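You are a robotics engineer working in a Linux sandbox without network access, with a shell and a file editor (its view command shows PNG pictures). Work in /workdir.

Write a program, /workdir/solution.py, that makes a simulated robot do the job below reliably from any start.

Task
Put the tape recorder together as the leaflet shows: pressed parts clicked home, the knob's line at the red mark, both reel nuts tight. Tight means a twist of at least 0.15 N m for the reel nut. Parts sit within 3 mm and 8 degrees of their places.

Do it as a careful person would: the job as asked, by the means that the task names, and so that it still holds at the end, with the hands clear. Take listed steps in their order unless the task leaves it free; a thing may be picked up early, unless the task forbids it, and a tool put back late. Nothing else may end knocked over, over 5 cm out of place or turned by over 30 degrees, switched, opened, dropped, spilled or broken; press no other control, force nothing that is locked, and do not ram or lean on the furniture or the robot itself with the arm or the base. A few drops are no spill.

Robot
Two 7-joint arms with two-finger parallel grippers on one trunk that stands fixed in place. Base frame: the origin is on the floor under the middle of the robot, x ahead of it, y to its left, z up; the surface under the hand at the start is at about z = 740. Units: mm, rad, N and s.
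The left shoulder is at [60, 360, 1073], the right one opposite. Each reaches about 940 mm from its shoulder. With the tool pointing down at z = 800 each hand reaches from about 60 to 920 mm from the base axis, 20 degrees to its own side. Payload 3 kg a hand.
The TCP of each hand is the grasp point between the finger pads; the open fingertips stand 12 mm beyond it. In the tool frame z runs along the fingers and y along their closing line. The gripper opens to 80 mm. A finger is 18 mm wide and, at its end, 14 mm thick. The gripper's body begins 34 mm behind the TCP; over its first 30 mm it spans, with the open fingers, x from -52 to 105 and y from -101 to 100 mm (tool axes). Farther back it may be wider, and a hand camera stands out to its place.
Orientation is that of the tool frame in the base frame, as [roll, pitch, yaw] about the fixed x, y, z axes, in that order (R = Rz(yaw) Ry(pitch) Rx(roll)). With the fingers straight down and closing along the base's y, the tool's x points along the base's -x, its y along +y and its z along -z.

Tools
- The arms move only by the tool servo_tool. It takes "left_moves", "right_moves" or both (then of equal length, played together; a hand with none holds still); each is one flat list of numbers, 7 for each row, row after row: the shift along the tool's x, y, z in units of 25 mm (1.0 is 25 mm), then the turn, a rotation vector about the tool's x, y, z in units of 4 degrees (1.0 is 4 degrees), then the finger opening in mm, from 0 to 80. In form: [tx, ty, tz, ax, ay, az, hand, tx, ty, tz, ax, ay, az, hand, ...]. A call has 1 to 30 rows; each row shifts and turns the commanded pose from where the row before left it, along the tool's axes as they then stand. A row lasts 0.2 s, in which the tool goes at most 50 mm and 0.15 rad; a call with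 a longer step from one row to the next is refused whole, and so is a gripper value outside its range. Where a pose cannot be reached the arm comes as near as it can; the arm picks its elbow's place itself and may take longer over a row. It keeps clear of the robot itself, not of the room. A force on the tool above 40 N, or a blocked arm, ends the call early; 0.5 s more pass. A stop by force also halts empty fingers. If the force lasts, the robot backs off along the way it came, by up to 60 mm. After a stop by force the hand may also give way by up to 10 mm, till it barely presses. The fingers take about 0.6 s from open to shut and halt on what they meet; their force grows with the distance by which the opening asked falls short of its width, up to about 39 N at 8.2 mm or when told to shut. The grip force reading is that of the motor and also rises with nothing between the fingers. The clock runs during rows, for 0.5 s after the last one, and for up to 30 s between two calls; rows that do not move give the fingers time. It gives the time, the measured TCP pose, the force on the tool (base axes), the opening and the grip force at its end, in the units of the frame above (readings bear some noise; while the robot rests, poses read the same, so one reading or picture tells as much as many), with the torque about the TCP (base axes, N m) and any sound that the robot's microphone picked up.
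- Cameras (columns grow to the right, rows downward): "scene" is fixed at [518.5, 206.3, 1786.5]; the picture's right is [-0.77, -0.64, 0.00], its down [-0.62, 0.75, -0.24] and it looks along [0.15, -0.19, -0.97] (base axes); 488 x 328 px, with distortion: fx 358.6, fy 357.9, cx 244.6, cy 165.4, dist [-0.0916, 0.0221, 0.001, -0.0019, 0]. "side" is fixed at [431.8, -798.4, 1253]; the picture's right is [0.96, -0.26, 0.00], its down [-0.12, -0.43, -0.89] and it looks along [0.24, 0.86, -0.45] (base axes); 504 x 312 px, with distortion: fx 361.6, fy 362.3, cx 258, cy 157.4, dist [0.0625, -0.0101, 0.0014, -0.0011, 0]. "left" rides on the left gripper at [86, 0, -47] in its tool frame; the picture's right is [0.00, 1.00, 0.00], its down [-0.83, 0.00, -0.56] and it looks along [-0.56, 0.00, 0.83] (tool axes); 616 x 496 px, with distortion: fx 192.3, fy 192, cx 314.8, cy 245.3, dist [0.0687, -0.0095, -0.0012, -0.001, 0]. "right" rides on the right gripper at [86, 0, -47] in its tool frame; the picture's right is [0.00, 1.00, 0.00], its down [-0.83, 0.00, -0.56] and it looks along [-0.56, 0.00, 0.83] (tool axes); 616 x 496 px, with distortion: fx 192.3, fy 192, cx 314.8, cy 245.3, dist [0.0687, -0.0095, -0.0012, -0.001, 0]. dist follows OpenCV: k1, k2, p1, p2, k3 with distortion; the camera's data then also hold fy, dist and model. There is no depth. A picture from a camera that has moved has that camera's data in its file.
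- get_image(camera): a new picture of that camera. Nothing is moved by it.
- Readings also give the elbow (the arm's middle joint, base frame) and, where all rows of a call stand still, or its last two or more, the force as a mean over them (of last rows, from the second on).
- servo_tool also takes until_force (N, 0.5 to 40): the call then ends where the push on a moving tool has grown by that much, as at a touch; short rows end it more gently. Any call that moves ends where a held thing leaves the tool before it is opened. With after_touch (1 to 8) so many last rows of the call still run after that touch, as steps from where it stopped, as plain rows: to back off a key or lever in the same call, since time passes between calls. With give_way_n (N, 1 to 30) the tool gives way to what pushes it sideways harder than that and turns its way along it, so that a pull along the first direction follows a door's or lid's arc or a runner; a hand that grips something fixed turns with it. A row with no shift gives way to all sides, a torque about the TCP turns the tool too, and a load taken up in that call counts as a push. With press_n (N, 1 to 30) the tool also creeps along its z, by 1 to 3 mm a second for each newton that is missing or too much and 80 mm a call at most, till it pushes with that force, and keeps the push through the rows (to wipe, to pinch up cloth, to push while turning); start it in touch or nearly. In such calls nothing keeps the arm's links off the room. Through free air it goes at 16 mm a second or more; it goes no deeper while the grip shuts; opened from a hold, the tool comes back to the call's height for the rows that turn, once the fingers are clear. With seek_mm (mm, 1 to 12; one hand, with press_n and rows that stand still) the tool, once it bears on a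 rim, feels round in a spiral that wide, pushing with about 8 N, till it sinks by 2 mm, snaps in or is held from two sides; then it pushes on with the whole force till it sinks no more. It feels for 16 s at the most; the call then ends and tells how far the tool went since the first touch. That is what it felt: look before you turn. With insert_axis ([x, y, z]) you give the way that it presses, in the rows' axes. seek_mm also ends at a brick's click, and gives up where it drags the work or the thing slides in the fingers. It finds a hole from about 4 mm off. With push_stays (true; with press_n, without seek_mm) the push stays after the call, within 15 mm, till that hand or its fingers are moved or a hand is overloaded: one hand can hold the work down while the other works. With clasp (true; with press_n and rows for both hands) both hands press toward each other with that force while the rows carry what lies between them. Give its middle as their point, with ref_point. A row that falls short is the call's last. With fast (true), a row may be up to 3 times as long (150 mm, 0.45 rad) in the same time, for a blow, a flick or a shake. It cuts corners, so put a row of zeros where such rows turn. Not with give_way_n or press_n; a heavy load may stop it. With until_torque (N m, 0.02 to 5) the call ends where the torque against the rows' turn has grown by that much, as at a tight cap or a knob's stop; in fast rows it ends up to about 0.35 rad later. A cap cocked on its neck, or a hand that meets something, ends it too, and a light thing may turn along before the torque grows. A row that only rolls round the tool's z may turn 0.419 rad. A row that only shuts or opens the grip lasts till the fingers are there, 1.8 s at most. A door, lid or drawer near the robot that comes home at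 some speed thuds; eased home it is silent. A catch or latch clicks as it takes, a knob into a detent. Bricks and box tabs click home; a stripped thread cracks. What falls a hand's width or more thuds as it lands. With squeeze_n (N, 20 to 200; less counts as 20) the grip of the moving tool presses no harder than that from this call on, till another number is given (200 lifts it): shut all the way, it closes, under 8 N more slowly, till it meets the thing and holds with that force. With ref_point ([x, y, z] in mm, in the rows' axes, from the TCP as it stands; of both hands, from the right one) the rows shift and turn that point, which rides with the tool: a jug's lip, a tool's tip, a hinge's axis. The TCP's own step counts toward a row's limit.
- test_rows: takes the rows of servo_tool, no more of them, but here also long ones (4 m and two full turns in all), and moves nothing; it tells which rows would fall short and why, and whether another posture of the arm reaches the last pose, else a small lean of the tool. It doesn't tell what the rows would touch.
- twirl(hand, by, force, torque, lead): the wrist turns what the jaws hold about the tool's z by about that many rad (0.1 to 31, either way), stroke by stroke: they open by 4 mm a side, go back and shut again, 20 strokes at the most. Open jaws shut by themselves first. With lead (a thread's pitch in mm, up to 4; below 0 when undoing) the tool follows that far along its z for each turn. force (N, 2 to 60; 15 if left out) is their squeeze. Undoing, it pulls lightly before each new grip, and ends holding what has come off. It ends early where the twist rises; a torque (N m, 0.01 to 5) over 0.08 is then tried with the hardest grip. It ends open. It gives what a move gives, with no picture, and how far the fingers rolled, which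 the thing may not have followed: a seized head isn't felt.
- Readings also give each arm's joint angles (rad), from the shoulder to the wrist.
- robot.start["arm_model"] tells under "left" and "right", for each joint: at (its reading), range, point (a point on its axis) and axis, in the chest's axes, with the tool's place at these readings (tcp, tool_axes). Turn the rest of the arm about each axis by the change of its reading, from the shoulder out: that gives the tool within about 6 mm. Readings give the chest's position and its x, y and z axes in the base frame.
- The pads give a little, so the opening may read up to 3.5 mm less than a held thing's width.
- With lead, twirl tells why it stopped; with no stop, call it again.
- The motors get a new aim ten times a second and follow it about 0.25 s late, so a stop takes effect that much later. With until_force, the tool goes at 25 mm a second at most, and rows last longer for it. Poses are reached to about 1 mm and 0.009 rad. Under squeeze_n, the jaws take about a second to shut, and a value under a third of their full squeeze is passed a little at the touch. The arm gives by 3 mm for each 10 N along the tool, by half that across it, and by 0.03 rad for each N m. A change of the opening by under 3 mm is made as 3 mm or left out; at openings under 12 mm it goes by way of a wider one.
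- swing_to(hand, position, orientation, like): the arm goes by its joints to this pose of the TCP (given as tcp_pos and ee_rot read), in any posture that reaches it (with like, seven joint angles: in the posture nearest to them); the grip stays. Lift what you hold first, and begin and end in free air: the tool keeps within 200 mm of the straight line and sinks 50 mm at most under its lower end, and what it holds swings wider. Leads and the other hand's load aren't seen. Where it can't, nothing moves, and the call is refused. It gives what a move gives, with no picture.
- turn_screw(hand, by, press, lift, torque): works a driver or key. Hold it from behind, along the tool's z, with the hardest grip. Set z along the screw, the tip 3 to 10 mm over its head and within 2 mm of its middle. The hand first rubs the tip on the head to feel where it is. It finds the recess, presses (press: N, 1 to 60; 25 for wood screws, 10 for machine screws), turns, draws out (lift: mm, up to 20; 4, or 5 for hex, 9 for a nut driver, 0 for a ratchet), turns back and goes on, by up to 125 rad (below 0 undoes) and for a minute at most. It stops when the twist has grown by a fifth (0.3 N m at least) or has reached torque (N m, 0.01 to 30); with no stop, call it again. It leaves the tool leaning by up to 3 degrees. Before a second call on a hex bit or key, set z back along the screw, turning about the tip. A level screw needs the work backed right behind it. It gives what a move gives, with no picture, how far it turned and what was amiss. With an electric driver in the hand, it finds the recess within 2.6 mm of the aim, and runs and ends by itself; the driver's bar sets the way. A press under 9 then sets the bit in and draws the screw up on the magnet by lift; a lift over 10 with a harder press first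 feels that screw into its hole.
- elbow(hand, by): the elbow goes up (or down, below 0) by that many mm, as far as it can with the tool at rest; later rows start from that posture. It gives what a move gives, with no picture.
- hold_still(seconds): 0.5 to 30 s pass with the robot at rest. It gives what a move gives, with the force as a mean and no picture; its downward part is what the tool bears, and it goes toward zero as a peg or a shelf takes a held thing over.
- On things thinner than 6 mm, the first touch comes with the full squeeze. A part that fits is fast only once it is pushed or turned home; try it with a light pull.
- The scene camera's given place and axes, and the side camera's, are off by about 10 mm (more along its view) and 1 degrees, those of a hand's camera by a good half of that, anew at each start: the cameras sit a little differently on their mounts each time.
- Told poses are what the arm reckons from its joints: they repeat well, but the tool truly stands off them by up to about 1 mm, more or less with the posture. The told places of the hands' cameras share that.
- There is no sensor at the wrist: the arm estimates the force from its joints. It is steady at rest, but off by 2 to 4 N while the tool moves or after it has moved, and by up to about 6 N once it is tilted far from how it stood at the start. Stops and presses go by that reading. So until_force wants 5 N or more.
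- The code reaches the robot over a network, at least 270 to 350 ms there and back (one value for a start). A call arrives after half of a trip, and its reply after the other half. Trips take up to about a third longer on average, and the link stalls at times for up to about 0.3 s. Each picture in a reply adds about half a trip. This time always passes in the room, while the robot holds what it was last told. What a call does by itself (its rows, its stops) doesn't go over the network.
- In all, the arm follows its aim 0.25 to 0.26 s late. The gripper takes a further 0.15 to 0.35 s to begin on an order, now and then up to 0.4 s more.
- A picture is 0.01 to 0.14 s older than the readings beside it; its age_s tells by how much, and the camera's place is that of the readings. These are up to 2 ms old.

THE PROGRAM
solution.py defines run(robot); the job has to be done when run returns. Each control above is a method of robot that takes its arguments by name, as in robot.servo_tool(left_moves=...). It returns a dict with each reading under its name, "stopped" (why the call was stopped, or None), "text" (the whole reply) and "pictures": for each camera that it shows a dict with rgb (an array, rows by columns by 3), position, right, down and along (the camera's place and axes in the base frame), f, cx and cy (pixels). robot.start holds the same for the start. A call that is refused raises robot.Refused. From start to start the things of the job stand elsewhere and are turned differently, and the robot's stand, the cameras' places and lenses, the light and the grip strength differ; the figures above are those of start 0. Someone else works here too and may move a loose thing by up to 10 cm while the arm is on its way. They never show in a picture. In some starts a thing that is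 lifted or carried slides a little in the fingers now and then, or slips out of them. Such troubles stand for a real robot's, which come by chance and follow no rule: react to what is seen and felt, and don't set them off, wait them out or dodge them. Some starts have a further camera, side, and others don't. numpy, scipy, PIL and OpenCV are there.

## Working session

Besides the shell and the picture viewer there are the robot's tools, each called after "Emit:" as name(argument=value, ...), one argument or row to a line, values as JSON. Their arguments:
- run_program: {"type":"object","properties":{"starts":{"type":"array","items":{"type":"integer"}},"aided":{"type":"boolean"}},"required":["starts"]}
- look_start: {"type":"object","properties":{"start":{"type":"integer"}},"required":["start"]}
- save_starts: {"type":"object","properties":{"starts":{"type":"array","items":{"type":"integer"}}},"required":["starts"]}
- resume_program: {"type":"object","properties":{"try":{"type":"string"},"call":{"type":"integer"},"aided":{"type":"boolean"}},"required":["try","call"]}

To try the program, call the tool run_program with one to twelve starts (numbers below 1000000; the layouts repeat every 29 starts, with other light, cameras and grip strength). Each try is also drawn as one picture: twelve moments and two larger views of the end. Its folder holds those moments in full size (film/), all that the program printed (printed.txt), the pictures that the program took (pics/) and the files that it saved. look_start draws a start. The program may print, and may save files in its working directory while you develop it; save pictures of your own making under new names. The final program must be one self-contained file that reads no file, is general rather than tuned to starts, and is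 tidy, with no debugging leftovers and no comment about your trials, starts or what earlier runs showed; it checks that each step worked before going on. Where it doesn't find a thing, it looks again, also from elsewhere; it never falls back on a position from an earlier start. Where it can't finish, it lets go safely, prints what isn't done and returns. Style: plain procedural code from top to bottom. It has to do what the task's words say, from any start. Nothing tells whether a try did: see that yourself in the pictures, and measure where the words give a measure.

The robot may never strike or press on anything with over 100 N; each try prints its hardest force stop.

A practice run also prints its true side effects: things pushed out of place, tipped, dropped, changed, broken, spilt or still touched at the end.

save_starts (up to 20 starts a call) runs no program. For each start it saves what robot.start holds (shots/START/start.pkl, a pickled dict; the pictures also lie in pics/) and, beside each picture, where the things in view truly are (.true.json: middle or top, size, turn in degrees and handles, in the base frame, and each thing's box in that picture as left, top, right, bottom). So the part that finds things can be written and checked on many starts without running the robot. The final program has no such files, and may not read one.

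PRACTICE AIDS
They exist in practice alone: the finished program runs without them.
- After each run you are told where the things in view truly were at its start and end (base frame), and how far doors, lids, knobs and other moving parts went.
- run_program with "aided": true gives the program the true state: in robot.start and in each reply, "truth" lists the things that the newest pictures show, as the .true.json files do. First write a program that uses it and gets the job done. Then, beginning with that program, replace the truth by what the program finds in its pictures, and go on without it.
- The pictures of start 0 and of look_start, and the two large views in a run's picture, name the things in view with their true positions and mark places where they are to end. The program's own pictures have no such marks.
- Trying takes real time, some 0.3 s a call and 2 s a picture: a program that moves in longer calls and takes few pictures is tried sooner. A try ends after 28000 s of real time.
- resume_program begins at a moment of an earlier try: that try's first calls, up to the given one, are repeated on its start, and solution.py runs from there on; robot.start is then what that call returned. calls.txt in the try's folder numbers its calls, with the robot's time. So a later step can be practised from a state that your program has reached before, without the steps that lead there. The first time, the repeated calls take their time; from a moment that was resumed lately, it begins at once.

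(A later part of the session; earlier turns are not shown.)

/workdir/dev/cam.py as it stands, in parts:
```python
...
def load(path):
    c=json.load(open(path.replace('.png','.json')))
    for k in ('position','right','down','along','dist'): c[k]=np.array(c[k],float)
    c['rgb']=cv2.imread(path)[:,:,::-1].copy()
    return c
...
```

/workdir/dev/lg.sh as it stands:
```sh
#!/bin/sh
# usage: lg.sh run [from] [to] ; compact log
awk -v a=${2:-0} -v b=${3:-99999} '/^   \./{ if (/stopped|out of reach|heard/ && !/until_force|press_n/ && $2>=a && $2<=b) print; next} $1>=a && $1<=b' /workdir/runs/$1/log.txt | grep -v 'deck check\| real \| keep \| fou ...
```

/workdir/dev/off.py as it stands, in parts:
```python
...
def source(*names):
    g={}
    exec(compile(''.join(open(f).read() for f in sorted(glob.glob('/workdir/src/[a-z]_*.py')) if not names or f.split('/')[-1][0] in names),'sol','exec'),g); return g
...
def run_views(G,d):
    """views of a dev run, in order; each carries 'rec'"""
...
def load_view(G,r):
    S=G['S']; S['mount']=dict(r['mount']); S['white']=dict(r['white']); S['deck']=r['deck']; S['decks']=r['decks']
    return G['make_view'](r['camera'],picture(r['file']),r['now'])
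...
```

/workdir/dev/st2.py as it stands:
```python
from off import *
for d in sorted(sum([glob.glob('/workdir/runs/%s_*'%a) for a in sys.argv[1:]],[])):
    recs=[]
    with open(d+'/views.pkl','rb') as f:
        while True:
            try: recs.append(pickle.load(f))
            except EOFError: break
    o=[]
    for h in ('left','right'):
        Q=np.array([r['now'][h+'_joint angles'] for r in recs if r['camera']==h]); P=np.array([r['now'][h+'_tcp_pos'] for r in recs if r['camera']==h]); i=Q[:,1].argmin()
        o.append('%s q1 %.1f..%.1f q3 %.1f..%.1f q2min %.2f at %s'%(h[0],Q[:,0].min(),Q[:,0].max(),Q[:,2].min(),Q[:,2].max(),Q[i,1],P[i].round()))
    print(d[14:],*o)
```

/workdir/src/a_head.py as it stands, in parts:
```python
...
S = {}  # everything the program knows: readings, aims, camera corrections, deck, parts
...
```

Emit:
run_program(
  starts=[63,66,68,78,81,54,38,42,70,72,76,84],
  aided=true,
)

```text
start 63: the program ran to its end; ended at 2111 s after 941 calls; force stops 0; side effects: none; picture: runs/026_start63/film.png
truly, at the start (base frame, mm): tape recorder middle [864.0, 65.0, 792.0], turned -89.0 degrees; reel platter middle [899.0, 307.0, 745.0], turned 148.0 degrees; full reel middle [830.0, -227.0, 746.0], turned -122.0 degrees; guide roller middle [755.0, 248.0, 747.0], turned -53.0 degrees; reel platter middle [601.0, 49.0, 745.0], turned 105.0 degrees; empty reel middle [749.0, 368.0, 746.0], turned 177.0 degrees; guide roller middle [646.0, 380.0, 747.0], turned 155.0 degrees; pinch roller middle [605.0, -110.0, 747.0], turned 83.0 degrees; reel nut middle [640.0, 319.0, 748.0], turned 113.0 degrees; reel nut middle [602.0, -185.0, 748.0], turned -71.0 degrees; roller cap middle [696.0, -266.0, 746.0],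 turned -168.0 degrees; roller cap middle [651.0, -168.0, 746.0], turned -136.0 degrees; roller cap middle [684.0, 5.0, 746.0], turned -18.0 degrees; head block middle [633.0, 157.0, 749.0], turned 81.0 degrees; head cover middle [702.0, 154.0, 752.0], turned -130.0 degrees; speed knob middle [712.0, -136.0, 748.0], turned 31.0 degrees
truly, at the end (base frame, mm): tape recorder middle [712.0, 66.0, 792.0], turned -90.0 degrees; reel platter middle [754.0, 138.0, 817.0], turned -146.0 degrees; full reel middle [754.0, 136.0, 828.0], turned -89.0 degrees; guide roller middle [661.0, -52.0, 819.0], turned -139.0 degrees; reel platter middle [753.0, -6.0, 817.0], turned 137.0 degrees; empty reel middle [749.0, 368.0, 746.0], turned 177.0 degrees; guide roller middle [663.0, 185.0, 819.0], turned 159.0 degrees; pinch roller middle [638.0, 8.0, 819.0], turned 48.0 degrees; reel nut middle [640.0, 319.0, 748.0], turned 113.0 degrees; reel nut middle [602.0, -185.0, 748.0], turned -71.0 degrees; roller cap middle [661.0, -52.0, 833.0], turned 161.0 degrees; roller cap middle [638.0, 8.0, 833.0], turned -119.0 degrees; roller cap middle [663.0, 184.0, 833.0], turned -167.0 degrees; head block middle [654.0, 78.0, 822.0], turned -91.0 degrees; head cover middle [654.0, 78.0, 824.0], turned -90.0 degrees; speed knob middle [629.0, 144.0, 822.0], turned -90.0 degrees
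Not done: empty reel, reel nut, reel nut

start 66: the program ran to its end; ended at 2001 s after 878 calls; force stops 0; side effects: none; picture: runs/026_start66/film.png
truly, at the start (base frame, mm): tape recorder middle [894.0, 115.0, 792.0], turned -88.0 degrees; reel platter middle [610.0, 322.0, 745.0], turned -110.0 degrees; full reel middle [870.0, -140.0, 746.0], turned -155.0 degrees; guide roller middle [676.0, 86.0, 747.0], turned -10.0 degrees; reel platter middle [649.0, -83.0, 745.0], turned -74.0 degrees; empty reel middle [808.0, 358.0, 746.0], turned -90.0 degrees; guide roller middle [723.0, 152.0, 747.0], turned -104.0 degrees; pinch roller middle [617.0, 398.0, 747.0], turned 99.0 degrees; reel nut middle [692.0, 338.0, 748.0], turned -132.0 degrees; reel nut middle [714.0, -100.0, 748.0], turned 76.0 degrees; roller cap middle [651.0, -206.0, 746.0], turned 22.0 degrees; roller cap middle [713.0, 247.0, 746.0], turned -58.0 degrees; roller cap middle [597.0, 132.0, 746.0], turned -75.0 degrees; head block middle [640.0, 226.0, 749.0], turned -80.0 degrees; head cover middle [742.0, -206.0, 752.0], turned -57.0 degrees; speed knob middle [635.0, 96.0, 748.0], turned -106.0 degrees
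truly, at the end (base frame, mm): tape recorder middle [711.0, 114.0, 792.0], turned -90.0 degrees; reel platter middle [753.0, 186.0, 817.0], turned 120.0 degrees; full reel middle [753.0, 185.0, 828.0], turned -90.0 degrees; guide roller middle [661.0, -4.0, 819.0], turned 49.0 degrees; reel platter middle [753.0, 42.0, 817.0], turned -127.0 degrees; empty reel middle [753.0, 41.0, 828.0], turned -89.0 degrees; guide roller middle [661.0, 231.0, 819.0], turned 152.0 degrees; pinch roller middle [637.0, 56.0, 819.0], turned 100.0 degrees; reel nut middle [741.0, 222.0, 841.0], turned -136.0 degrees; reel nut middle [720.0, -45.0, 748.0], turned -134.0 degrees; roller cap middle [661.0, -4.0, 833.0], turned 59.0 degrees; roller cap middle [661.0, 232.0, 833.0], turned 11.0 degrees; roller cap middle [683.0, -43.0, 746.0], turned -126.0 degrees; head block middle [653.0, 126.0, 822.0], turned -90.0 degrees; head cover middle [653.0, 126.0, 824.0], turned 90.0 degrees; speed knob middle [627.0, 192.0, 822.0], turned -91.0 degrees
Not done: roller cap, reel nut, reel nut

start 68: the program ran to its end; ended at 568 s after 314 calls; force stops 0; side effects: none; picture: runs/026_start68/film.png
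truly, at the start (base frame, mm): tape recorder middle [851.0, 79.0, 792.0], turned -93.0 degrees; reel platter middle [666.0, 186.0, 745.0], turned 14.0 degrees; full reel middle [785.0, -180.0, 746.0], turned -102.0 degrees; guide roller middle [633.0, 366.0, 747.0], turned 51.0 degrees; reel platter middle [628.0, -82.0, 745.0], turned 74.0 degrees; empty reel middle [821.0, 314.0, 746.0], turned -94.0 degrees; guide roller middle [614.0, 261.0, 747.0], turned 176.0 degrees; pinch roller middle [659.0, 93.0, 747.0], turned 178.0 degrees; reel nut middle [652.0, 292.0, 748.0], turned -179.0 degrees; reel nut middle [631.0, -259.0, 748.0], turned -19.0 degrees; roller cap middle [703.0, 37.0, 746.0], turned -93.0 degrees; roller cap middle [886.0, -136.0, 746.0], turned 84.0 degrees; roller cap middle [579.0, -142.0, 746.0], turned 121.0 degrees; head block middle [567.0, 350.0, 749.0], turned -68.0 degrees; head cover middle [631.0, 28.0, 752.0], turned -115.0 degrees; speed knob middle [554.0, -46.0, 748.0], turned 88.0 degrees
truly, at the end (base frame, mm): tape recorder middle [851.0, 79.0, 792.0], turned -93.0 degrees; reel platter middle [691.0, 324.0, 745.0], turned -63.0 degrees; full reel middle [785.0, -180.0, 746.0], turned -102.0 degrees; guide roller middle [633.0, 366.0, 747.0], turned 51.0 degrees; reel platter middle [625.0, -174.0, 745.0], turned 24.0 degrees; empty reel middle [821.0, 314.0, 746.0], turned -94.0 degrees; guide roller middle [617.0, 332.0, 747.0], turned -104.0 degrees; pinch roller middle [595.0, 288.0, 747.0], turned 162.0 degrees; reel nut middle [652.0, 292.0, 748.0], turned -179.0 degrees; reel nut middle [631.0, -259.0, 748.0], turned -19.0 degrees; roller cap middle [730.0, 343.0, 746.0], turned -73.0 degrees; roller cap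 middle [886.0, -136.0, 746.0], turned 84.0 degrees; roller cap middle [579.0, -142.0, 746.0], turned 121.0 degrees; head block middle [567.0, 350.0, 749.0], turned -68.0 degrees; head cover middle [670.0, -128.0, 752.0], turned 0.0 degrees; speed knob middle [600.0, -213.0, 748.0], turned 62.0 degrees
Stopped: the deck could not be drawn near enough
Not done: head block, speed knob, head cover, pinch roller, guide roller, guide roller, roller cap, roller cap, roller cap, reel platter, reel platter, full reel, empty reel, reel nut, reel nut

start 78: the program ran to its end; ended at 3176 s after 1335 calls; force stops 0; side effects: tr cap3 on the floor; picture: runs/026_start78/film.png
truly, at the start (base frame, mm): tape recorder middle [899.0, 78.0, 792.0], turned -84.0 degrees; reel platter middle [674.0, 389.0, 745.0], turned -115.0 degrees; full reel middle [869.0, -188.0, 746.0], turned -118.0 degrees; guide roller middle [676.0, 297.0, 747.0], turned -51.0 degrees; reel platter middle [632.0, -10.0, 745.0], turned 119.0 degrees; empty reel middle [803.0, 319.0, 746.0], turned 85.0 degrees; guide roller middle [660.0, -156.0, 747.0], turned -162.0 degrees; pinch roller middle [590.0, 85.0, 747.0], turned -157.0 degrees; reel nut middle [699.0, 235.0, 748.0], turned -158.0 degrees; reel nut middle [710.0, -90.0, 748.0], turned -60.0 degrees; roller cap middle [642.0, 167.0, 746.0], turned -70.0 degrees; roller cap middle [722.0, 164.0, 746.0], turned -31.0 degrees; roller cap middle [588.0, -71.0, 746.0], turned -106.0 degrees; head block middle [605.0, 238.0, 749.0], turned 173.0 degrees; head cover middle [718.0, 47.0, 752.0], turned 71.0 degrees; speed knob middle [684.0, -212.0, 748.0], turned 139.0 degrees
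truly, at the end (base frame, mm): tape recorder middle [713.0, 76.0, 792.0], turned -90.0 degrees; reel platter middle [674.0, 389.0, 745.0], turned -115.0 degrees; full reel middle [869.0, -188.0, 746.0], turned -118.0 degrees; guide roller middle [664.0, 194.0, 819.0], turned -22.0 degrees; reel platter middle [595.0, -128.0, 745.0], turned -121.0 degrees; empty reel middle [803.0, 319.0, 746.0], turned 85.0 degrees; guide roller middle [663.0, -42.0, 819.0], turned -163.0 degrees; pinch roller middle [639.0, 18.0, 819.0], turned 180.0 degrees; reel nut middle [715.0, 333.0, 748.0], turned 11.0 degrees; reel nut middle [646.0, -185.0, 753.0], turned -168.0 degrees; roller cap middle [664.0, 194.0, 833.0], turned 78.0 degrees; roller cap middle [706.0, -163.0, 747.0], turned 150.0 degrees; roller cap middle [356.0, -407.0, 7.0], turned 14.0 degrees; head block middle [655.0, 88.0, 822.0], turned -90.0 degrees; head cover middle [655.0, 88.0, 824.0], turned 90.0 degrees; speed knob middle [630.0, 154.0, 822.0], turned -89.0 degrees
Not done: roller cap, roller cap, reel platter, reel platter, full reel, empty reel, reel nut, reel nut

start 81: the program ran to its end; ended at 3323 s after 1475 calls; force stops 0; side effects: none; picture: runs/026_start81/film.png
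truly, at the start (base frame, mm): tape recorder middle [901.0, 95.0, 792.0], turned -87.0 degrees; reel platter middle [700.0, 250.0, 745.0], turned -163.0 degrees; full reel middle [864.0, -182.0, 746.0], turned -165.0 degrees; guide roller middle [594.0, 319.0, 747.0], turned 33.0 degrees; reel platter middle [705.0, -70.0, 745.0], turned -177.0 degrees; empty reel middle [835.0, 352.0, 746.0], turned -151.0 degrees; guide roller middle [713.0, 126.0, 747.0], turned 0.0 degrees; pinch roller middle [734.0, 176.0, 747.0], turned 172.0 degrees; reel nut middle [707.0, 375.0, 748.0], turned -134.0 degrees; reel nut middle [732.0, -157.0, 748.0], turned 6.0 degrees; roller cap middle [582.0, 192.0, 746.0], turned 123.0 degrees; roller cap middle [665.0, -165.0, 746.0], turned 12.0 degrees; roller cap middle [641.0, -210.0, 746.0], turned 79.0 degrees; head block middle [662.0, 100.0, 749.0], turned 98.0 degrees; head cover middle [612.0, 117.0, 752.0], turned 87.0 degrees; speed knob middle [595.0, 30.0, 748.0], turned 125.0 degrees
truly, at the end (base frame, mm): tape recorder middle [711.0, 95.0, 792.0], turned -90.0 degrees; reel platter middle [753.0, 167.0, 817.0], turned 121.0 degrees; full reel middle [753.0, 167.0, 828.0], turned -89.0 degrees; guide roller middle [661.0, 213.0, 819.0], turned 5.0 degrees; reel platter middle [754.0, 23.0, 817.0], turned -136.0 degrees; empty reel middle [754.0, 22.0, 828.0], turned -88.0 degrees; guide roller middle [662.0, -24.0, 819.0], turned -67.0 degrees; pinch roller middle [637.0, 37.0, 819.0], turned 82.0 degrees; reel nut middle [775.0, 203.0, 836.0], turned 116.0 degrees; reel nut middle [732.0, -157.0, 748.0], turned 6.0 degrees; roller cap middle [661.0, 212.0, 833.0], turned -170.0 degrees; roller cap middle [638.0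, 36.0, 833.0], turned -15.0 degrees; roller cap middle [662.0, -24.0, 833.0], turned 50.0 degrees; head block middle [653.0, 106.0, 822.0], turned -90.0 degrees; head cover middle [653.0, 106.0, 824.0], turned 90.0 degrees; speed knob middle [627.0, 172.0, 822.0], turned -90.0 degrees
Not done: reel nut, reel nut

start 54: the program ran to its end; ended at 3543 s after 1467 calls; force stops 0; side effects: none; picture: runs/026_start54/film.png
truly, at the start (base frame, mm): tape recorder middle [880.0, 72.0, 792.0], turned -92.0 degrees; reel platter middle [674.0, 178.0, 745.0], turned 75.0 degrees; full reel middle [862.0, -204.0, 746.0], turned -43.0 degrees; guide roller middle [722.0, 117.0, 747.0], turned -1.0 degrees; reel platter middle [608.0, 57.0, 745.0], turned 7.0 degrees; empty reel middle [775.0, 301.0, 746.0], turned -88.0 degrees; guide roller middle [827.0, 406.0, 747.0], turned -141.0 degrees; pinch roller middle [568.0, 135.0, 747.0], turned -135.0 degrees; reel nut middle [675.0, 307.0, 748.0], turned 178.0 degrees; reel nut middle [693.0, -239.0, 748.0], turned -16.0 degrees; roller cap middle [573.0, -53.0, 746.0], turned -117.0 degrees; roller cap middle [689.0, 119.0, 746.0], turned -103.0 degrees; roller cap middle [732.0, 77.0, 746.0], turned -55.0 degrees; head block middle [653.0, -34.0, 749.0], turned -143.0 degrees; head cover middle [687.0, -143.0, 752.0], turned 15.0 degrees; speed knob middle [602.0, -173.0, 748.0], turned -88.0 degrees
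truly, at the end (base frame, mm): tape recorder middle [704.0, 73.0, 792.0], turned -90.0 degrees; reel platter middle [746.0, 145.0, 817.0], turned 43.0 degrees; full reel middle [746.0, 145.0, 828.0], turned 29.0 degrees; guide roller middle [654.0, -45.0, 819.0], turned -61.0 degrees; reel platter middle [746.0, 1.0, 817.0], turned 0.0 degrees; empty reel middle [745.0, 0.0, 828.0], turned -90.0 degrees; guide roller middle [654.0, 191.0, 819.0], turned 166.0 degrees; pinch roller middle [629.0, 15.0, 819.0], turned -105.0 degrees; reel nut middle [743.0, 257.0, 748.0], turned -114.0 degrees; reel nut middle [693.0, -239.0, 748.0], turned -16.0 degrees; roller cap middle [628.0, -89.0, 746.0], turned -98.0 degrees; roller cap middle [654.0, 191.0, 833.0], turned 142.0 degrees; roller cap middle [630.0, 15.0, 833.0], turned 50.0 degrees; head block middle [646.0, 85.0, 822.0], turned -90.0 degrees; head cover middle [646.0, 85.0, 824.0], turned 90.0 degrees; speed knob middle [620.0, 151.0, 822.0], turned -87.0 degrees
Not done: roller cap, reel nut, reel nut

start 38: the program ran to its end; ended at 1287 s after 516 calls; force stops 0; side effects: none; picture: runs/026_start38/film.png
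truly, at the start (base frame, mm): tape recorder middle [858.0, -48.0, 792.0], turned -91.0 degrees; reel platter middle [688.0, 47.0, 745.0], turned 22.0 degrees; full reel middle [832.0, -313.0, 746.0], turned -137.0 degrees; guide roller middle [656.0, -55.0, 747.0], turned -81.0 degrees; reel platter middle [614.0, -204.0, 745.0], turned 86.0 degrees; empty reel middle [787.0, 201.0, 746.0], turned -152.0 degrees; guide roller middle [699.0, -37.0, 747.0], turned -149.0 degrees; pinch roller middle [629.0, 243.0, 747.0], turned -141.0 degrees; reel nut middle [664.0, 175.0, 748.0], turned 141.0 degrees; reel nut middle [703.0, -108.0, 748.0], turned 160.0 degrees; roller cap middle [703.0, -359.0, 746.0], turned -105.0 degrees; roller cap middle [659.0, -123.0, 746.0], turned -110.0 degrees; roller cap middle [615.0, -94.0, 746.0], turned -163.0 degrees; head block middle [602.0, -1.0, 749.0], turned 87.0 degrees; head cover middle [625.0, -303.0, 752.0], turned 155.0 degrees; speed knob middle [706.0, -208.0, 748.0], turned 135.0 degrees
truly, at the end (base frame, mm): tape recorder middle [711.0, -47.0, 792.0], turned -90.0 degrees; reel platter middle [753.0, 26.0, 817.0], turned -38.0 degrees; full reel middle [753.0, 24.0, 828.0], turned -89.0 degrees; guide roller middle [661.0, -165.0, 819.0], turned -19.0 degrees; reel platter middle [753.0, -119.0, 817.0], turned 117.0 degrees; empty reel middle [753.0, -120.0, 828.0], turned -90.0 degrees; guide roller middle [661.0, 71.0, 819.0], turned 163.0 degrees; pinch roller middle [637.0, -105.0, 819.0], turned -171.0 degrees; reel nut middle [753.0, 25.0, 841.0], turned 126.0 degrees; reel nut middle [753.0, -119.0, 841.0], turned -160.0 degrees; roller cap middle [661.0, -165.0, 833.0], turned -44.0 degrees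; roller cap middle [637.0, -105.0, 833.0], turned -140.0 degrees; roller cap middle [661.0, 71.0, 833.0], turned 171.0 degrees; head block middle [653.0, -35.0, 822.0], turned -89.0 degrees; head cover middle [653.0, -35.0, 824.0], turned 90.0 degrees; speed knob middle [627.0, 31.0, 822.0], turned -90.0 degrees
The tape recorder is put together.

start 42: the program ran to its end; ended at 1319 s after 520 calls; force stops 0; side effects: none; picture: runs/026_start42/film.png
truly, at the start (base frame, mm): tape recorder middle [843.0, 7.0, 792.0], turned -87.0 degrees; reel platter middle [642.0, 152.0, 745.0], turned 35.0 degrees; full reel middle [788.0, -243.0, 746.0], turned 64.0 degrees; guide roller middle [597.0, 321.0, 747.0], turned -45.0 degrees; reel platter middle [612.0, -50.0, 745.0], turned -171.0 degrees; empty reel middle [705.0, 282.0, 746.0], turned -9.0 degrees; guide roller middle [568.0, 209.0, 747.0], turned 10.0 degrees; pinch roller middle [568.0, 168.0, 747.0], turned -60.0 degrees; reel nut middle [595.0, 255.0, 748.0], turned -70.0 degrees; reel nut middle [614.0, -258.0, 748.0], turned -76.0 degrees; roller cap middle [668.0, 74.0, 746.0], turned 160.0 degrees; roller cap middle [694.0, -62.0, 746.0], turned 61.0 degrees; roller cap middle [617.0, -320.0, 746.0], turned -57.0 degrees; head block middle [660.0, 28.0, 749.0], turned 169.0 degrees; head cover middle [593.0, 58.0, 752.0], turned -62.0 degrees; speed knob middle [669.0, -169.0, 748.0], turned 58.0 degrees
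truly, at the end (base frame, mm): tape recorder middle [710.0, 6.0, 792.0], turned -90.0 degrees; reel platter middle [752.0, 78.0, 817.0], turned 95.0 degrees; full reel middle [752.0, 78.0, 828.0], turned 32.0 degrees; guide roller middle [660.0, 124.0, 819.0], turned -47.0 degrees; reel platter middle [752.0, -66.0, 817.0], turned -112.0 degrees; empty reel middle [752.0, -66.0, 828.0], turned 150.0 degrees; guide roller middle [661.0, -112.0, 819.0], turned 9.0 degrees; pinch roller middle [636.0, -53.0, 819.0], turned -70.0 degrees; reel nut middle [752.0, 78.0, 841.0], turned -85.0 degrees; reel nut middle [752.0, -66.0, 841.0], turned -96.0 degrees; roller cap middle [660.0, 124.0, 833.0], turned 161.0 degrees; roller cap middle [636.0, -52.0, 833.0], turned 91.0 degrees; roller cap middle [660.0, -112.0, 833.0], turned -58.0 degrees; head block middle [652.0, 18.0, 822.0], turned -90.0 degrees; head cover middle [652.0, 18.0, 824.0], turned -90.0 degrees; speed knob middle [626.0, 84.0, 822.0], turned -90.0 degrees
The tape recorder is put together.

start 70: the program ran to its end; ended at 1353 s after 523 calls; force stops 0; side effects: none; picture: runs/026_start70/film.png
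truly, at the start (base frame, mm): tape recorder middle [876.0, 19.0, 792.0], turned -90.0 degrees; reel platter middle [661.0, 199.0, 745.0], turned 172.0 degrees; full reel middle [797.0, -211.0, 746.0], turned -83.0 degrees; guide roller middle [662.0, 126.0, 747.0], turned 128.0 degrees; reel platter middle [722.0, -93.0, 745.0], turned -90.0 degrees; empty reel middle [861.0, 277.0, 746.0], turned -82.0 degrees; guide roller middle [591.0, 281.0, 747.0], turned -14.0 degrees; pinch roller middle [675.0, 5.0, 747.0], turned -37.0 degrees; reel nut middle [746.0, 324.0, 748.0], turned 169.0 degrees; reel nut middle [618.0, -190.0, 748.0], turned -37.0 degrees; roller cap middle [706.0, 82.0, 746.0], turned 123.0 degrees; roller cap middle [678.0, -195.0, 746.0], turned -151.0 degrees; roller cap middle [600.0, -239.0, 746.0], turned -13.0 degrees; head block middle [602.0, -51.0, 749.0], turned -156.0 degrees; head cover middle [592.0, 88.0, 752.0], turned 163.0 degrees; speed knob middle [585.0, -127.0, 748.0], turned -159.0 degrees
truly, at the end (base frame, mm): tape recorder middle [709.0, 19.0, 792.0], turned -90.0 degrees; reel platter middle [751.0, 91.0, 817.0], turned 121.0 degrees; full reel middle [750.0, 91.0, 828.0], turned -86.0 degrees; guide roller middle [659.0, -98.0, 819.0], turned -140.0 degrees; reel platter middle [751.0, -53.0, 817.0], turned 90.0 degrees; empty reel middle [751.0, -54.0, 828.0], turned -89.0 degrees; guide roller middle [659.0, 137.0, 819.0], turned -14.0 degrees; pinch roller middle [635.0, -39.0, 819.0], turned -96.0 degrees; reel nut middle [751.0, 91.0, 841.0], turned 58.0 degrees; reel nut middle [751.0, -53.0, 841.0], turned -50.0 degrees; roller cap middle [658.0, 137.0, 833.0], turned 3.0 degrees; roller cap middle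 [635.0, -39.0, 833.0], turned -121.0 degrees; roller cap middle [659.0, -99.0, 833.0], turned -13.0 degrees; head block middle [651.0, 31.0, 822.0], turned -90.0 degrees; head cover middle [651.0, 31.0, 824.0], turned -90.0 degrees; speed knob middle [625.0, 97.0, 822.0], turned -91.0 degrees
The tape recorder is put together.

start 72: the program ran to its end; ended at 1364 s after 522 calls; force stops 0; side effects: none; picture: runs/026_start72/film.png
truly, at the start (base frame, mm): tape recorder middle [872.0, 49.0, 792.0], turned -94.0 degrees; reel platter middle [626.0, 97.0, 745.0], turned 124.0 degrees; full reel middle [853.0, -217.0, 746.0], turned -85.0 degrees; guide roller middle [645.0, 185.0, 747.0], turned 119.0 degrees; reel platter middle [593.0, -262.0, 745.0], turned -85.0 degrees; empty reel middle [789.0, 301.0, 746.0], turned 25.0 degrees; guide roller middle [712.0, 99.0, 747.0], turned -97.0 degrees; pinch roller middle [736.0, -166.0, 747.0], turned 125.0 degrees; reel nut middle [672.0, 326.0, 748.0], turned -116.0 degrees; reel nut middle [670.0, -224.0, 748.0], turned 70.0 degrees; roller cap middle [718.0, 62.0, 746.0], turned -140.0 degrees; roller cap middle [690.0, -288.0, 746.0], turned 17.0 degrees; roller cap middle [616.0, -39.0, 746.0], turned -69.0 degrees; head block middle [614.0, -178.0, 749.0], turned 75.0 degrees; head cover middle [691.0, -27.0, 752.0], turned -85.0 degrees; speed knob middle [713.0, -109.0, 748.0], turned -111.0 degrees
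truly, at the end (base frame, mm): tape recorder middle [710.0, 49.0, 792.0], turned -89.0 degrees; reel platter middle [751.0, 121.0, 817.0], turned 95.0 degrees; full reel middle [751.0, 121.0, 828.0], turned -90.0 degrees; guide roller middle [658.0, 167.0, 819.0], turned 91.0 degrees; reel platter middle [752.0, -22.0, 817.0], turned -81.0 degrees; empty reel middle [753.0, -22.0, 828.0], turned 58.0 degrees; guide roller middle [661.0, -69.0, 819.0], turned -150.0 degrees; pinch roller middle [636.0, -9.0, 819.0], turned 95.0 degrees; reel nut middle [751.0, 122.0, 841.0], turned -133.0 degrees; reel nut middle [752.0, -22.0, 841.0], turned 56.0 degrees; roller cap middle [658.0, 167.0, 833.0], turned 120.0 degrees; roller cap middle [661.0, -69.0, 833.0], turned 18.0 degrees; roller cap middle [636.0, -10.0, 833.0], turned 21.0 degrees; head block middle [651.0, 61.0, 822.0], turned -89.0 degrees; head cover middle [651.0, 61.0, 824.0], turned -89.0 degrees; speed knob middle [625.0, 126.0, 822.0], turned -90.0 degrees
The tape recorder is put together.

start 76: the program ran to its end; ended at 1363 s after 545 calls; force stops 1, the hardest at 40 N; side effects: none; picture: runs/026_start76/film.png
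truly, at the start (base frame, mm): tape recorder middle [873.0, -31.0, 792.0], turned -89.0 degrees; reel platter middle [602.0, -5.0, 745.0], turned 23.0 degrees; full reel middle [815.0, -267.0, 746.0], turned -88.0 degrees; guide roller middle [675.0, 239.0, 747.0], turned 123.0 degrees; reel platter middle [657.0, -247.0, 745.0], turned -126.0 degrees; empty reel middle [793.0, 206.0, 746.0], turned -91.0 degrees; guide roller middle [676.0, 68.0, 747.0], turned -113.0 degrees; pinch roller middle [678.0, 143.0, 747.0], turned -88.0 degrees; reel nut middle [618.0, 220.0, 748.0], turned -30.0 degrees; reel nut middle [803.0, -376.0, 748.0], turned 76.0 degrees; roller cap middle [683.0, -63.0, 746.0], turned 21.0 degrees; roller cap middle [695.0, -185.0, 746.0], turned 163.0 degrees; roller cap middle [652.0, -156.0, 746.0], turned -125.0 degrees; head block middle [684.0, 15.0, 749.0], turned -163.0 degrees; head cover middle [609.0, -349.0, 752.0], turned -13.0 degrees; speed knob middle [708.0, -104.0, 748.0], turned -74.0 degrees
truly, at the end (base frame, mm): tape recorder middle [709.0, -30.0, 792.0], turned -91.0 degrees; reel platter middle [752.0, 41.0, 817.0], turned -68.0 degrees; full reel middle [752.0, 40.0, 828.0], turned -92.0 degrees; guide roller middle [661.0, 88.0, 819.0], turned 123.0 degrees; reel platter middle [750.0, -103.0, 817.0], turned -128.0 degrees; empty reel middle [750.0, -103.0, 828.0], turned -91.0 degrees; guide roller middle [658.0, -147.0, 819.0], turned 157.0 degrees; pinch roller middle [635.0, -87.0, 819.0], turned -59.0 degrees; reel nut middle [752.0, 41.0, 841.0], turned -44.0 degrees; reel nut middle [750.0, -103.0, 841.0], turned 55.0 degrees; roller cap middle [661.0, 89.0, 833.0], turned 50.0 degrees; roller cap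 middle [657.0, -147.0, 833.0], turned -168.0 degrees; roller cap middle [634.0, -87.0, 833.0], turned -125.0 degrees; head block middle [651.0, -17.0, 822.0], turned -92.0 degrees; head cover middle [651.0, -17.0, 824.0], turned -91.0 degrees; speed knob middle [626.0, 49.0, 822.0], turned -92.0 degrees
The tape recorder is put together.

start 84: the program ran to its end; ended at 1019 s after 482 calls; force stops 0; side effects: none; picture: runs/026_start84/film.png
truly, at the start (base frame, mm): tape recorder middle [872.0, -93.0, 792.0], turned -95.0 degrees; reel platter middle [589.0, -13.0, 745.0], turned -32.0 degrees; full reel middle [795.0, -375.0, 746.0], turned -105.0 degrees; guide roller middle [658.0, -15.0, 747.0], turned -147.0 degrees; reel platter middle [692.0, -188.0, 745.0], turned -107.0 degrees; empty reel middle [803.0, 177.0, 746.0], turned -88.0 degrees; guide roller middle [564.0, 133.0, 747.0], turned -35.0 degrees; pinch roller middle [669.0, 75.0, 747.0], turned -33.0 degrees; reel nut middle [636.0, 137.0, 748.0], turned -106.0 degrees; reel nut middle [667.0, -419.0, 748.0], turned 148.0 degrees; roller cap middle [608.0, -436.0, 746.0], turned -120.0 degrees; roller cap middle [628.0, -231.0, 746.0], turned -122.0 degrees; roller cap middle [617.0, -379.0, 746.0], turned 45.0 degrees; head block middle [714.0, -51.0, 749.0], turned -78.0 degrees; head cover middle [642.0, -284.0, 752.0], turned 159.0 degrees; speed knob middle [575.0, -165.0, 748.0], turned -107.0 degrees
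truly, at the end (base frame, mm): tape recorder middle [709.0, -90.0, 792.0], turned -90.0 degrees; reel platter middle [752.0, -19.0, 817.0], turned -62.0 degrees; full reel middle [752.0, -19.0, 828.0], turned -89.0 degrees; guide roller middle [659.0, -208.0, 819.0], turned -176.0 degrees; reel platter middle [751.0, -163.0, 817.0], turned 58.0 degrees; empty reel middle [803.0, 177.0, 746.0], turned -88.0 degrees; guide roller middle [660.0, 28.0, 819.0], turned -96.0 degrees; pinch roller middle [635.0, -147.0, 819.0], turned -44.0 degrees; reel nut middle [636.0, 137.0, 748.0], turned -106.0 degrees; reel nut middle [667.0, -419.0, 748.0], turned 148.0 degrees; roller cap middle [658.0, -208.0, 833.0], turned -98.0 degrees; roller cap middle [660.0, 28.0, 833.0], turned -63.0 degrees; roller cap middle [635.0, -147.0, 833.0], turned 72.0 degrees; head block middle [651.0, -78.0, 822.0], turned -90.0 degrees; head cover middle [651.0, -78.0, 824.0], turned 90.0 degrees; speed knob middle [626.0, -11.0, 822.0], turned -90.0 degrees
Stopped: there is no room to take or to put down the empty reel
Not done: empty reel, reel nut, reel nut
```

```bash
cd /workdir; python dev/st2.py 026 2>&1 || (cd dev; python st2.py 026); echo; dev/lg.sh 026_start68 330 600 | head -50; echo; grep -n 'deck check' runs/026_start68/log.txt | head
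```

```text
026_start38 l q1 -0.6..0.5 q3 -0.1..1.1 q2min 0.24 at [620. 191. 960.] r q1 -0.6..0.4 q3 -0.0..1.1 q2min 0.19 at [ 620. -270.  961.]
026_start42 l q1 -0.5..0.4 q3 -0.1..1.0 q2min 0.21 at [620. 239. 959.] r q1 -0.7..0.6 q3 -0.0..1.2 q2min 0.22 at [ 620. -219.  960.]
026_start54 l q1 -1.3..0.5 q3 -0.0..1.4 q2min 0.18 at [620. 301. 960.] r q1 -0.8..0.5 q3 -0.1..1.3 q2min 0.27 at [ 620. -159.  960.]
026_start63 l q1 -1.1..0.5 q3 -0.1..1.3 q2min 0.18 at [620. 296. 961.] r q1 -0.2..1.1 q3 -0.8..0.7 q2min 0.25 at [ 601. -186.  930.]
026_start66 l q1 -1.1..0.7 q3 -0.2..1.2 q2min 0.18 at [620. 355. 959.] r q1 -0.3..0.5 q3 -0.2..0.8 q2min 0.33 at [ 620. -105.  960.]
026_start68 l q1 -0.8..0.2 q3 -0.1..1.0 q2min 0.18 at [620. 315. 959.] r q1 -0.5..0.5 q3 -0.0..0.9 q2min 0.28 at [ 620. -145.  959.]
026_start70 l q1 -0.4..0.4 q3 -0.1..1.0 q2min 0.17 at [571. 235. 930.] r q1 -0.6..0.4 q3 -0.0..1.1 q2min 0.23 at [ 620. -210.  960.]
026_start72 l q1 -0.9..0.2 q3 -0.0..1.3 q2min 0.19 at [620. 280. 961.] r q1 -0.3..0.5 q3 -0.0..0.9 q2min 0.25 at [ 620. -179.  960.]
026_start76 l q1 -0.6..0.5 q3 -0.1..1.0 q2min 0.24 at [620. 190. 960.] r q1 -0.5..0.7 q3 -0.1..0.8 q2min 0.19 at [ 620. -269.  960.]
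026_start78 l q1 -1.2..0.8 q3 -0.1..1.5 q2min 0.14 at [550. 291. 901.] r q1 -1.2..0.6 q3 -0.2..1.3 q2min 0.11 at [ 574. -355.  930.]
026_start81 l q1 -1.2..0.4 q3 -0.1..1.4 q2min 0.17 at [620. 321. 960.] r q1 -0.8..0.4 q3 -0.1..1.4 q2min 0.29 at [ 620. -139.  961.]
026_start84 l q1 -0.4..0.5 q3 -0.1..1.1 q2min 0.28 at [620. 140. 960.] r q1 -0.6..0.6 q3 -0.4..1.0 q2min 0.18 at [ 621. -320.  960.]

342 confirm roller cap 0.62 [ 0.1 -3. ] 0 E [-0.5 -0.6] 0.0 tilt 0 z 746.0
349 took roller cap miss [-0.2 0.1 -0.2] w 13.0
356 put roller cap 0.4
359 confirm roller cap 0.72 [-0.6 0.2] 0 E [-0.6 -0.1] 0.0 tilt 0 z 746.0
388 pulled [849.5 77.7 -93. ] [849.81 77.78 -92.86]
413 pulled [849.8 77.8 -92.9] [850.38 77.94 -92.5 ]
438 pulled [850.4 77.9 -92.5] [850.02 77.52 -92.76]
462 pulled [850. 77.5 -92.8] [850.24 77.74 -92.58]
487 pulled [850.2 77.7 -92.6] [849.59 77.48 -92.8 ]
512 pulled [849.6 77.5 -92.8] [849.33 77.67 -92.87]
537 pulled [849.3 77.7 -92.9] [849.65 77.59 -92.81]
562 pulled [849.6 77.6 -92.8] [849.66 77.33 -92.76]
562 STOPPED the deck could not be drawn near enough

196:371 deck check [(50, 0), (59, 3)]
197:371 deck check [(63, 63), (102, 53)]
200:376 deck check [(71, 70), (111, 26)]
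207:396 deck check [(50, 0), (59, 3)]
208:396 deck check [(65, 65), (105, 35)]
211:401 deck check [(70, 68), (111, 18)]
218:421 deck check [(50, 0), (57, 5)]
219:421 deck check [(65, 65), (103, 24)]
222:426 deck check [(70, 69), (111, 11)]
229:446 deck check [(50, 0), (56, 5)]
```

```bash
cd /workdir && dev/lg.sh 026_start72 1050 1400; echo; grep -B5 -A5 'force' runs/026_start76/log.txt | grep -v "until_force'" | grep -B4 -A4 'stopped' | cut -c1-220 | head -40
```

```text
1084 twirl 1.3 28.0 False
 . 1136.0 l p[751.0, 121.7, 847.3] F[-0.1, -2.5, 1.9] w38.6 fingers rolled: 9.879 strokes: 5 stopped: the twist at the wrist rose to the torque asked 
1136 twirl 0.1 37.9 True
1143 mount reel nut right [ 670. -224. 0.] yaw 60 61 32
1154 confirm reel nut 0.99 [-0.5 -0.3] 0 E [-0.2 -0.6] 0.0 tilt 0 z 748.0
1162 took reel nut miss [-0.2 0.6 0.1] w 24.8
1166 in hand reel nut E [0.1 0. ] 0.0 tilt 0 z 866.0 expected z 865.8
1171 touch reel nut 6.9 [-3.0, 0.3, 0.3]
1225 twirl 4.1 14.0 False
1289 twirl 1.6 28.0 False
 . 1351.3 r p[752.6, -22.3, 845.7] F[-2.2, 0.4, 1.4] w39.1 fingers rolled: 10.821 strokes: 8 stopped: the twist at the wrist rose to the torque asked 
1351 twirl -1.5 38.8 True

   . 87.0  l p[682.3, 15.4, 754.9] F[0.4, -0.8, 0.0] w33.0
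   . 88.0  l p[682.3, 15.3, 755.0] F[0.3, -0.8, 0.0] w33.0
   . 90.5  l p[683.2, 14.8, 753.6] F[-0.5, -0.2, 0.2] w21.5
90 took head block miss [ 0.6 -0.2 -0.1] w 21.5
   . 94.8  l p[621.9, 268.3, 769.4] F[-0.1, -0.6, 0.8] w21.5 stopped in row 17 (left hand): the force on the tool passed its limit at 40 N (the readings are from after the stop); the commanded pose is now the measured on
   . 98.2  l p[623.1, 267.3, 769.4] F[-2.5, 0.1, 13.3] w21.5
   . 101.5 {'press_n': 6} l p[622.7, 267.8, 769.5] F[-1.9, 0.1, 7.0] w21.5
102 put head block 15.9
   . 102.5  l p[622.6, 267.7, 770.1] F[-0.1, -0.5, -0.7] w21.5
```

```bash
cd /workdir && cat > dev/v17.py <<'EOF'
from off import *
G=source(*'abcdef'); S=G['S']; G['note']=lambda *a:None
for d in sorted(glob.glob('/workdir/runs/'+sys.argv[1])):
    R=run_views(G,d); s=pickle.load(open(d+'/state1.pkl','rb')); o=[]
    t=[t for r in R[:12] for t in r['truth'] if t['name']=='tape recorder'][0]
    for h in G['HANDS']:
        V=[load_view(G,r) for r in R[:12] if r['camera']==h]; S['mount']={k:np.zeros(6) for k in G['HANDS']}
        p,e=G['calibrate'](h,[(V,G['search_deck'](V))],(18,8,3,2)); o+=[h[0],(p[0][:2]-t['centre'][:2]).round(1),round(G['wrap'](p[0][2]-t['yaw'],0,180),1),round(e,2),S['mount'][h].round(1)]
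    print(d[-8:],*o)
EOF
cd dev; python v17.py '026_*'; grep 'deck check' ../runs/026_start*/log.txt | awk -F'[][(), ]+' '{ if ($5>0.3*$4+5 || $7>0.3*$6+5) print }' | grep -v start68 | cut -c9-100 | head -40
```

```text
_start38 l [0.2 0.3] 0.1 0.14 [ 2.5 -2.4 -6.8 -0.6  0.2 -0.2] r [-0.1 -0.2] 0.1 0.17 [-0.8 -0.3  3.2  1.4 -1.  -0.6]
_start42 l [-0.2 -0.3] 0.5 0.15 [-1.3  4.7 -2.4  0.5 -0.2  0.6] r [-0.8  0.2] 0.5 0.14 [-4.2 -2.4 -0.3 -0.4  0.6 -0.5]
_start54 l [-0.2 -0.3] 0.2 0.19 [-2.6 -9.2  3.   0.3 -0.6  0.5] r [ 0.4 -0.7] -0.1 0.17 [ 5.   5.4 11.5 -1.  -0.2  1. ]
_start63 l [-1.3 -0.8] -0.3 0.16 [-3.7 -1.5 -3.3 -0.2 -1.1 -0.8] r [-0.   0.5] -0.3 0.15 [ 5.7  1.2  1.1 -0.2 -0.1 -0.4]
_start66 l [-0.3 -0.2] -0.5 0.16 [ -5.   -4.4 -13.2   0.    1.1  -1.3] r [-0.5 -1.2] -0.6 0.16 [ 5.5 -1.8 -4.6 -0.9  0.1 -0.1]
_start68 l [-1.5 -1.3] 0.0 0.12 [ 0.4  6.   6.3  0.  -0.   0.4] r [-0.3  2.2] 0.3 0.19 [-0.6 -1.4  3.4  0.2 -0.1  0.8]
_start70 l [-0.1  0.8] -0.6 0.12 [-4.2 -0.3 -3.5 -0.2  0.5  0.4] r [0.1 0.6] -0.4 0.15 [-4.  -6.5 -2.4 -0.5 -0.3 -0.4]
_start72 l [0.3 0.4] 0.1 0.17 [ 1.9 -2.1 -1.7 -0.4 -0.5 -0.6] r [ 0.6 -0.1] 0.0 0.11 [-4.2 -1.8 -2.7  0.1 -0.4 -0.4]
_start76 l [-0.   0.4] 0.1 0.13 [-0.3  4.3  7.9 -0.4 -0.3 -1. ] r [-0.1 -0.2] 0.1 0.12 [  3.3  -1.1 -14.   -0.5  -0.2   0.2]
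_start78 l [-0.5 -0.9] 0.4 0.12 [ 0.7  0.8 -2.2 -0.8 -0.6 -0.2] r [-0.2 -0.5] 0.3 0.15 [ 3.1 -3.   2.6 -0.5 -1.1  0.5]
_start81 l [0.5 1.3] 0.2 0.15 [-1.5  2.   4.8 -0.1  0.3 -1.3] r [0.3 0.3] -0.0 0.17 [ 4.7 -0.  -6.4 -0.5 -1.1  0.5]
_start84 l [0.2 0.4] 0.5 0.17 [ 3.3  2.7  0.2  0.5 -1.  -0.4] r [ 0.5 -0.5] 0.3 0.17 [-2.9  1.1  1.5  0.1  0.3 -0.2]
026_start54/log.txt:473 deck check [(41, 25), (106, 0)]
026_start66/log.txt:418 deck check [(60, 39), (110, 8)]
026_start66/log.txt:1526 deck check [(20, 13), (71, 0)]
026_start78/log.txt:524 deck check [(91, 40), (113, 18)]
```

```bash
cd /workdir && dev/lg.sh 026_start76 70 140; dev/lg.sh 026_start72 880 1030; grep -A12 '^1289' runs/026_start72/log.txt | cut -c1-200
```

```text
71 put reel platter 0.1
74 confirm reel platter 1.0 [-0.5 0.4] 0 E [0.5 0.8] 0.0 tilt 0 z 745.0
74 shift head block left [685. 11. 198.] 0 [625. 264.43] yaw 18 40 0 0 13
82 confirm head block 1.0 [-1.4 -0.7] 0.4 E [-1.3 0.1] 0.9 tilt 0 z 749.0
90 took head block miss [ 0.6 -0.2 -0.1] w 21.5
 . 94.8 l p[621.9, 268.3, 769.4] F[-0.1, -0.6, 0.8] w21.5 stopped in row 17 (left hand): the force on the tool passed its limit at 40 N (the readings 
102 put head block 15.9
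105 confirm head block 0.86 [-2.9 -0.4] -7.2 E [-10.3 -6.1] 0.8 tilt 0 z 749.0
105 shift pinch roller left [678. 143. -0.] 0 [680. 174.43] yaw -60 -90 0 0 15
112 confirm pinch roller 0.99 [-0. 0.2] 0 E [0.4 0.3] 0.0 tilt 0 z 747.0
118 took pinch roller miss [-0.2 -0.8 0. ] w 27.0
124 put pinch roller 0.2
126 confirm pinch roller 1.0 [-0.8 -0.5] 0 E [ 0.2 -0. ] 0.0 tilt 0 z 747.0
126 shift speed knob right [ 708. -104. 16.] 0 [ 710. -270.57] yaw 6 130 0 0 2
136 confirm speed knob 0.97 [-0.4 0.6] -1.0 E [0.1 0.8] -1.0 tilt 0 z 748.0
883 peck [0. 0.] 2.0
888 peck [-1.7 0. ] 1.8
896 peck [1.7 0. ] 22.3
901 seated full reel 0.95 [ 0.58 -0.47] E [0.4 0.1] 2.7 tilt 0 z 828.0
904 true up full reel -2.2 E [-0.2 0.6] 0.5 tilt 0 z 828.0
904 mount empty reel left [789. 301. -5.] yaw -75 -67 30
913 confirm empty reel 0.97 [-0. 0.7] -0.5 E [-0.4 0.4] -0.6 tilt 0 z 746.0
921 took empty reel miss [ 0.2 0.1 -0.4] w 8.3
926 in hand empty reel E [-1.3 -0.1] 0.7 tilt 0 z 864.0 expected z 864.0
935 peck [0. 0.] 3.3
944 peck [-1.7 0. ] 22.4
949 seated empty reel 0.88 [0.35 0.18] E [-0.1 -0.2] 0.7 tilt 0 z 828.0
952 true up empty reel -0.0 E [-0.4 -0.4] 0.7 tilt 0 z 828.0
952 mount reel nut left [672. 326. -0.] yaw -40 -39 30
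957 confirm reel nut 0.92 [-0.3 0.2] 0 E [-0.4 -0.3] 0.0 tilt 0 z 748.0
966 took reel nut miss [-0.4 -0.1 -0.2] w 24.4
970 in hand reel nut E [-0.9 0.2] 0.0 tilt 0 z 867.0 expected z 866.5
977 touch reel nut 7.1 [0.5, -1.3, 1.4]
1030 twirl 3.7 14.0 False
1289 twirl 1.6 28.0 False
   . 1290.0  r p[751.6, -21.9, 847.3] F[-2.8, 1.0, -2.0] w39.8
   . 1351.3  r p[752.6, -22.3, 845.7] F[-2.2, 0.4, 1.4] w39.1 fingers rolled: 10.821 strokes: 8 stopped: the twist at the wrist rose to the torque asked for
1351 twirl -1.5 38.8 True
   . 1352.4  r p[752.4, -22.4, 848.2] F[-1.9, -0.7, 0.5] w39.1
   . 1353.8  r p[752.5, -22.4, 848.2] F[-1.4, -1.6, 0.5] w24.8
   . 1355.1  r p[752.5, -22.5, 848.2] F[-1.7, -0.6, -0.3] w25.3
   . 1356.3  r p[752.5, -22.5, 848.1] F[-2.4, -0.3, -0.3] w37.0
   . 1357.8  r p[752.4, -22.7, 884.0] F[-1.7, 1.9, 2.5] w37.0
   . 1359.1  l p[609.9, 520.2, 949.7] F[-0.8, 1.4, 1.6] w36.6
   . 1363.2  r p[608.2, -519.9, 951.2] F[-2.2, 0.9, 0.0] w37.0
```

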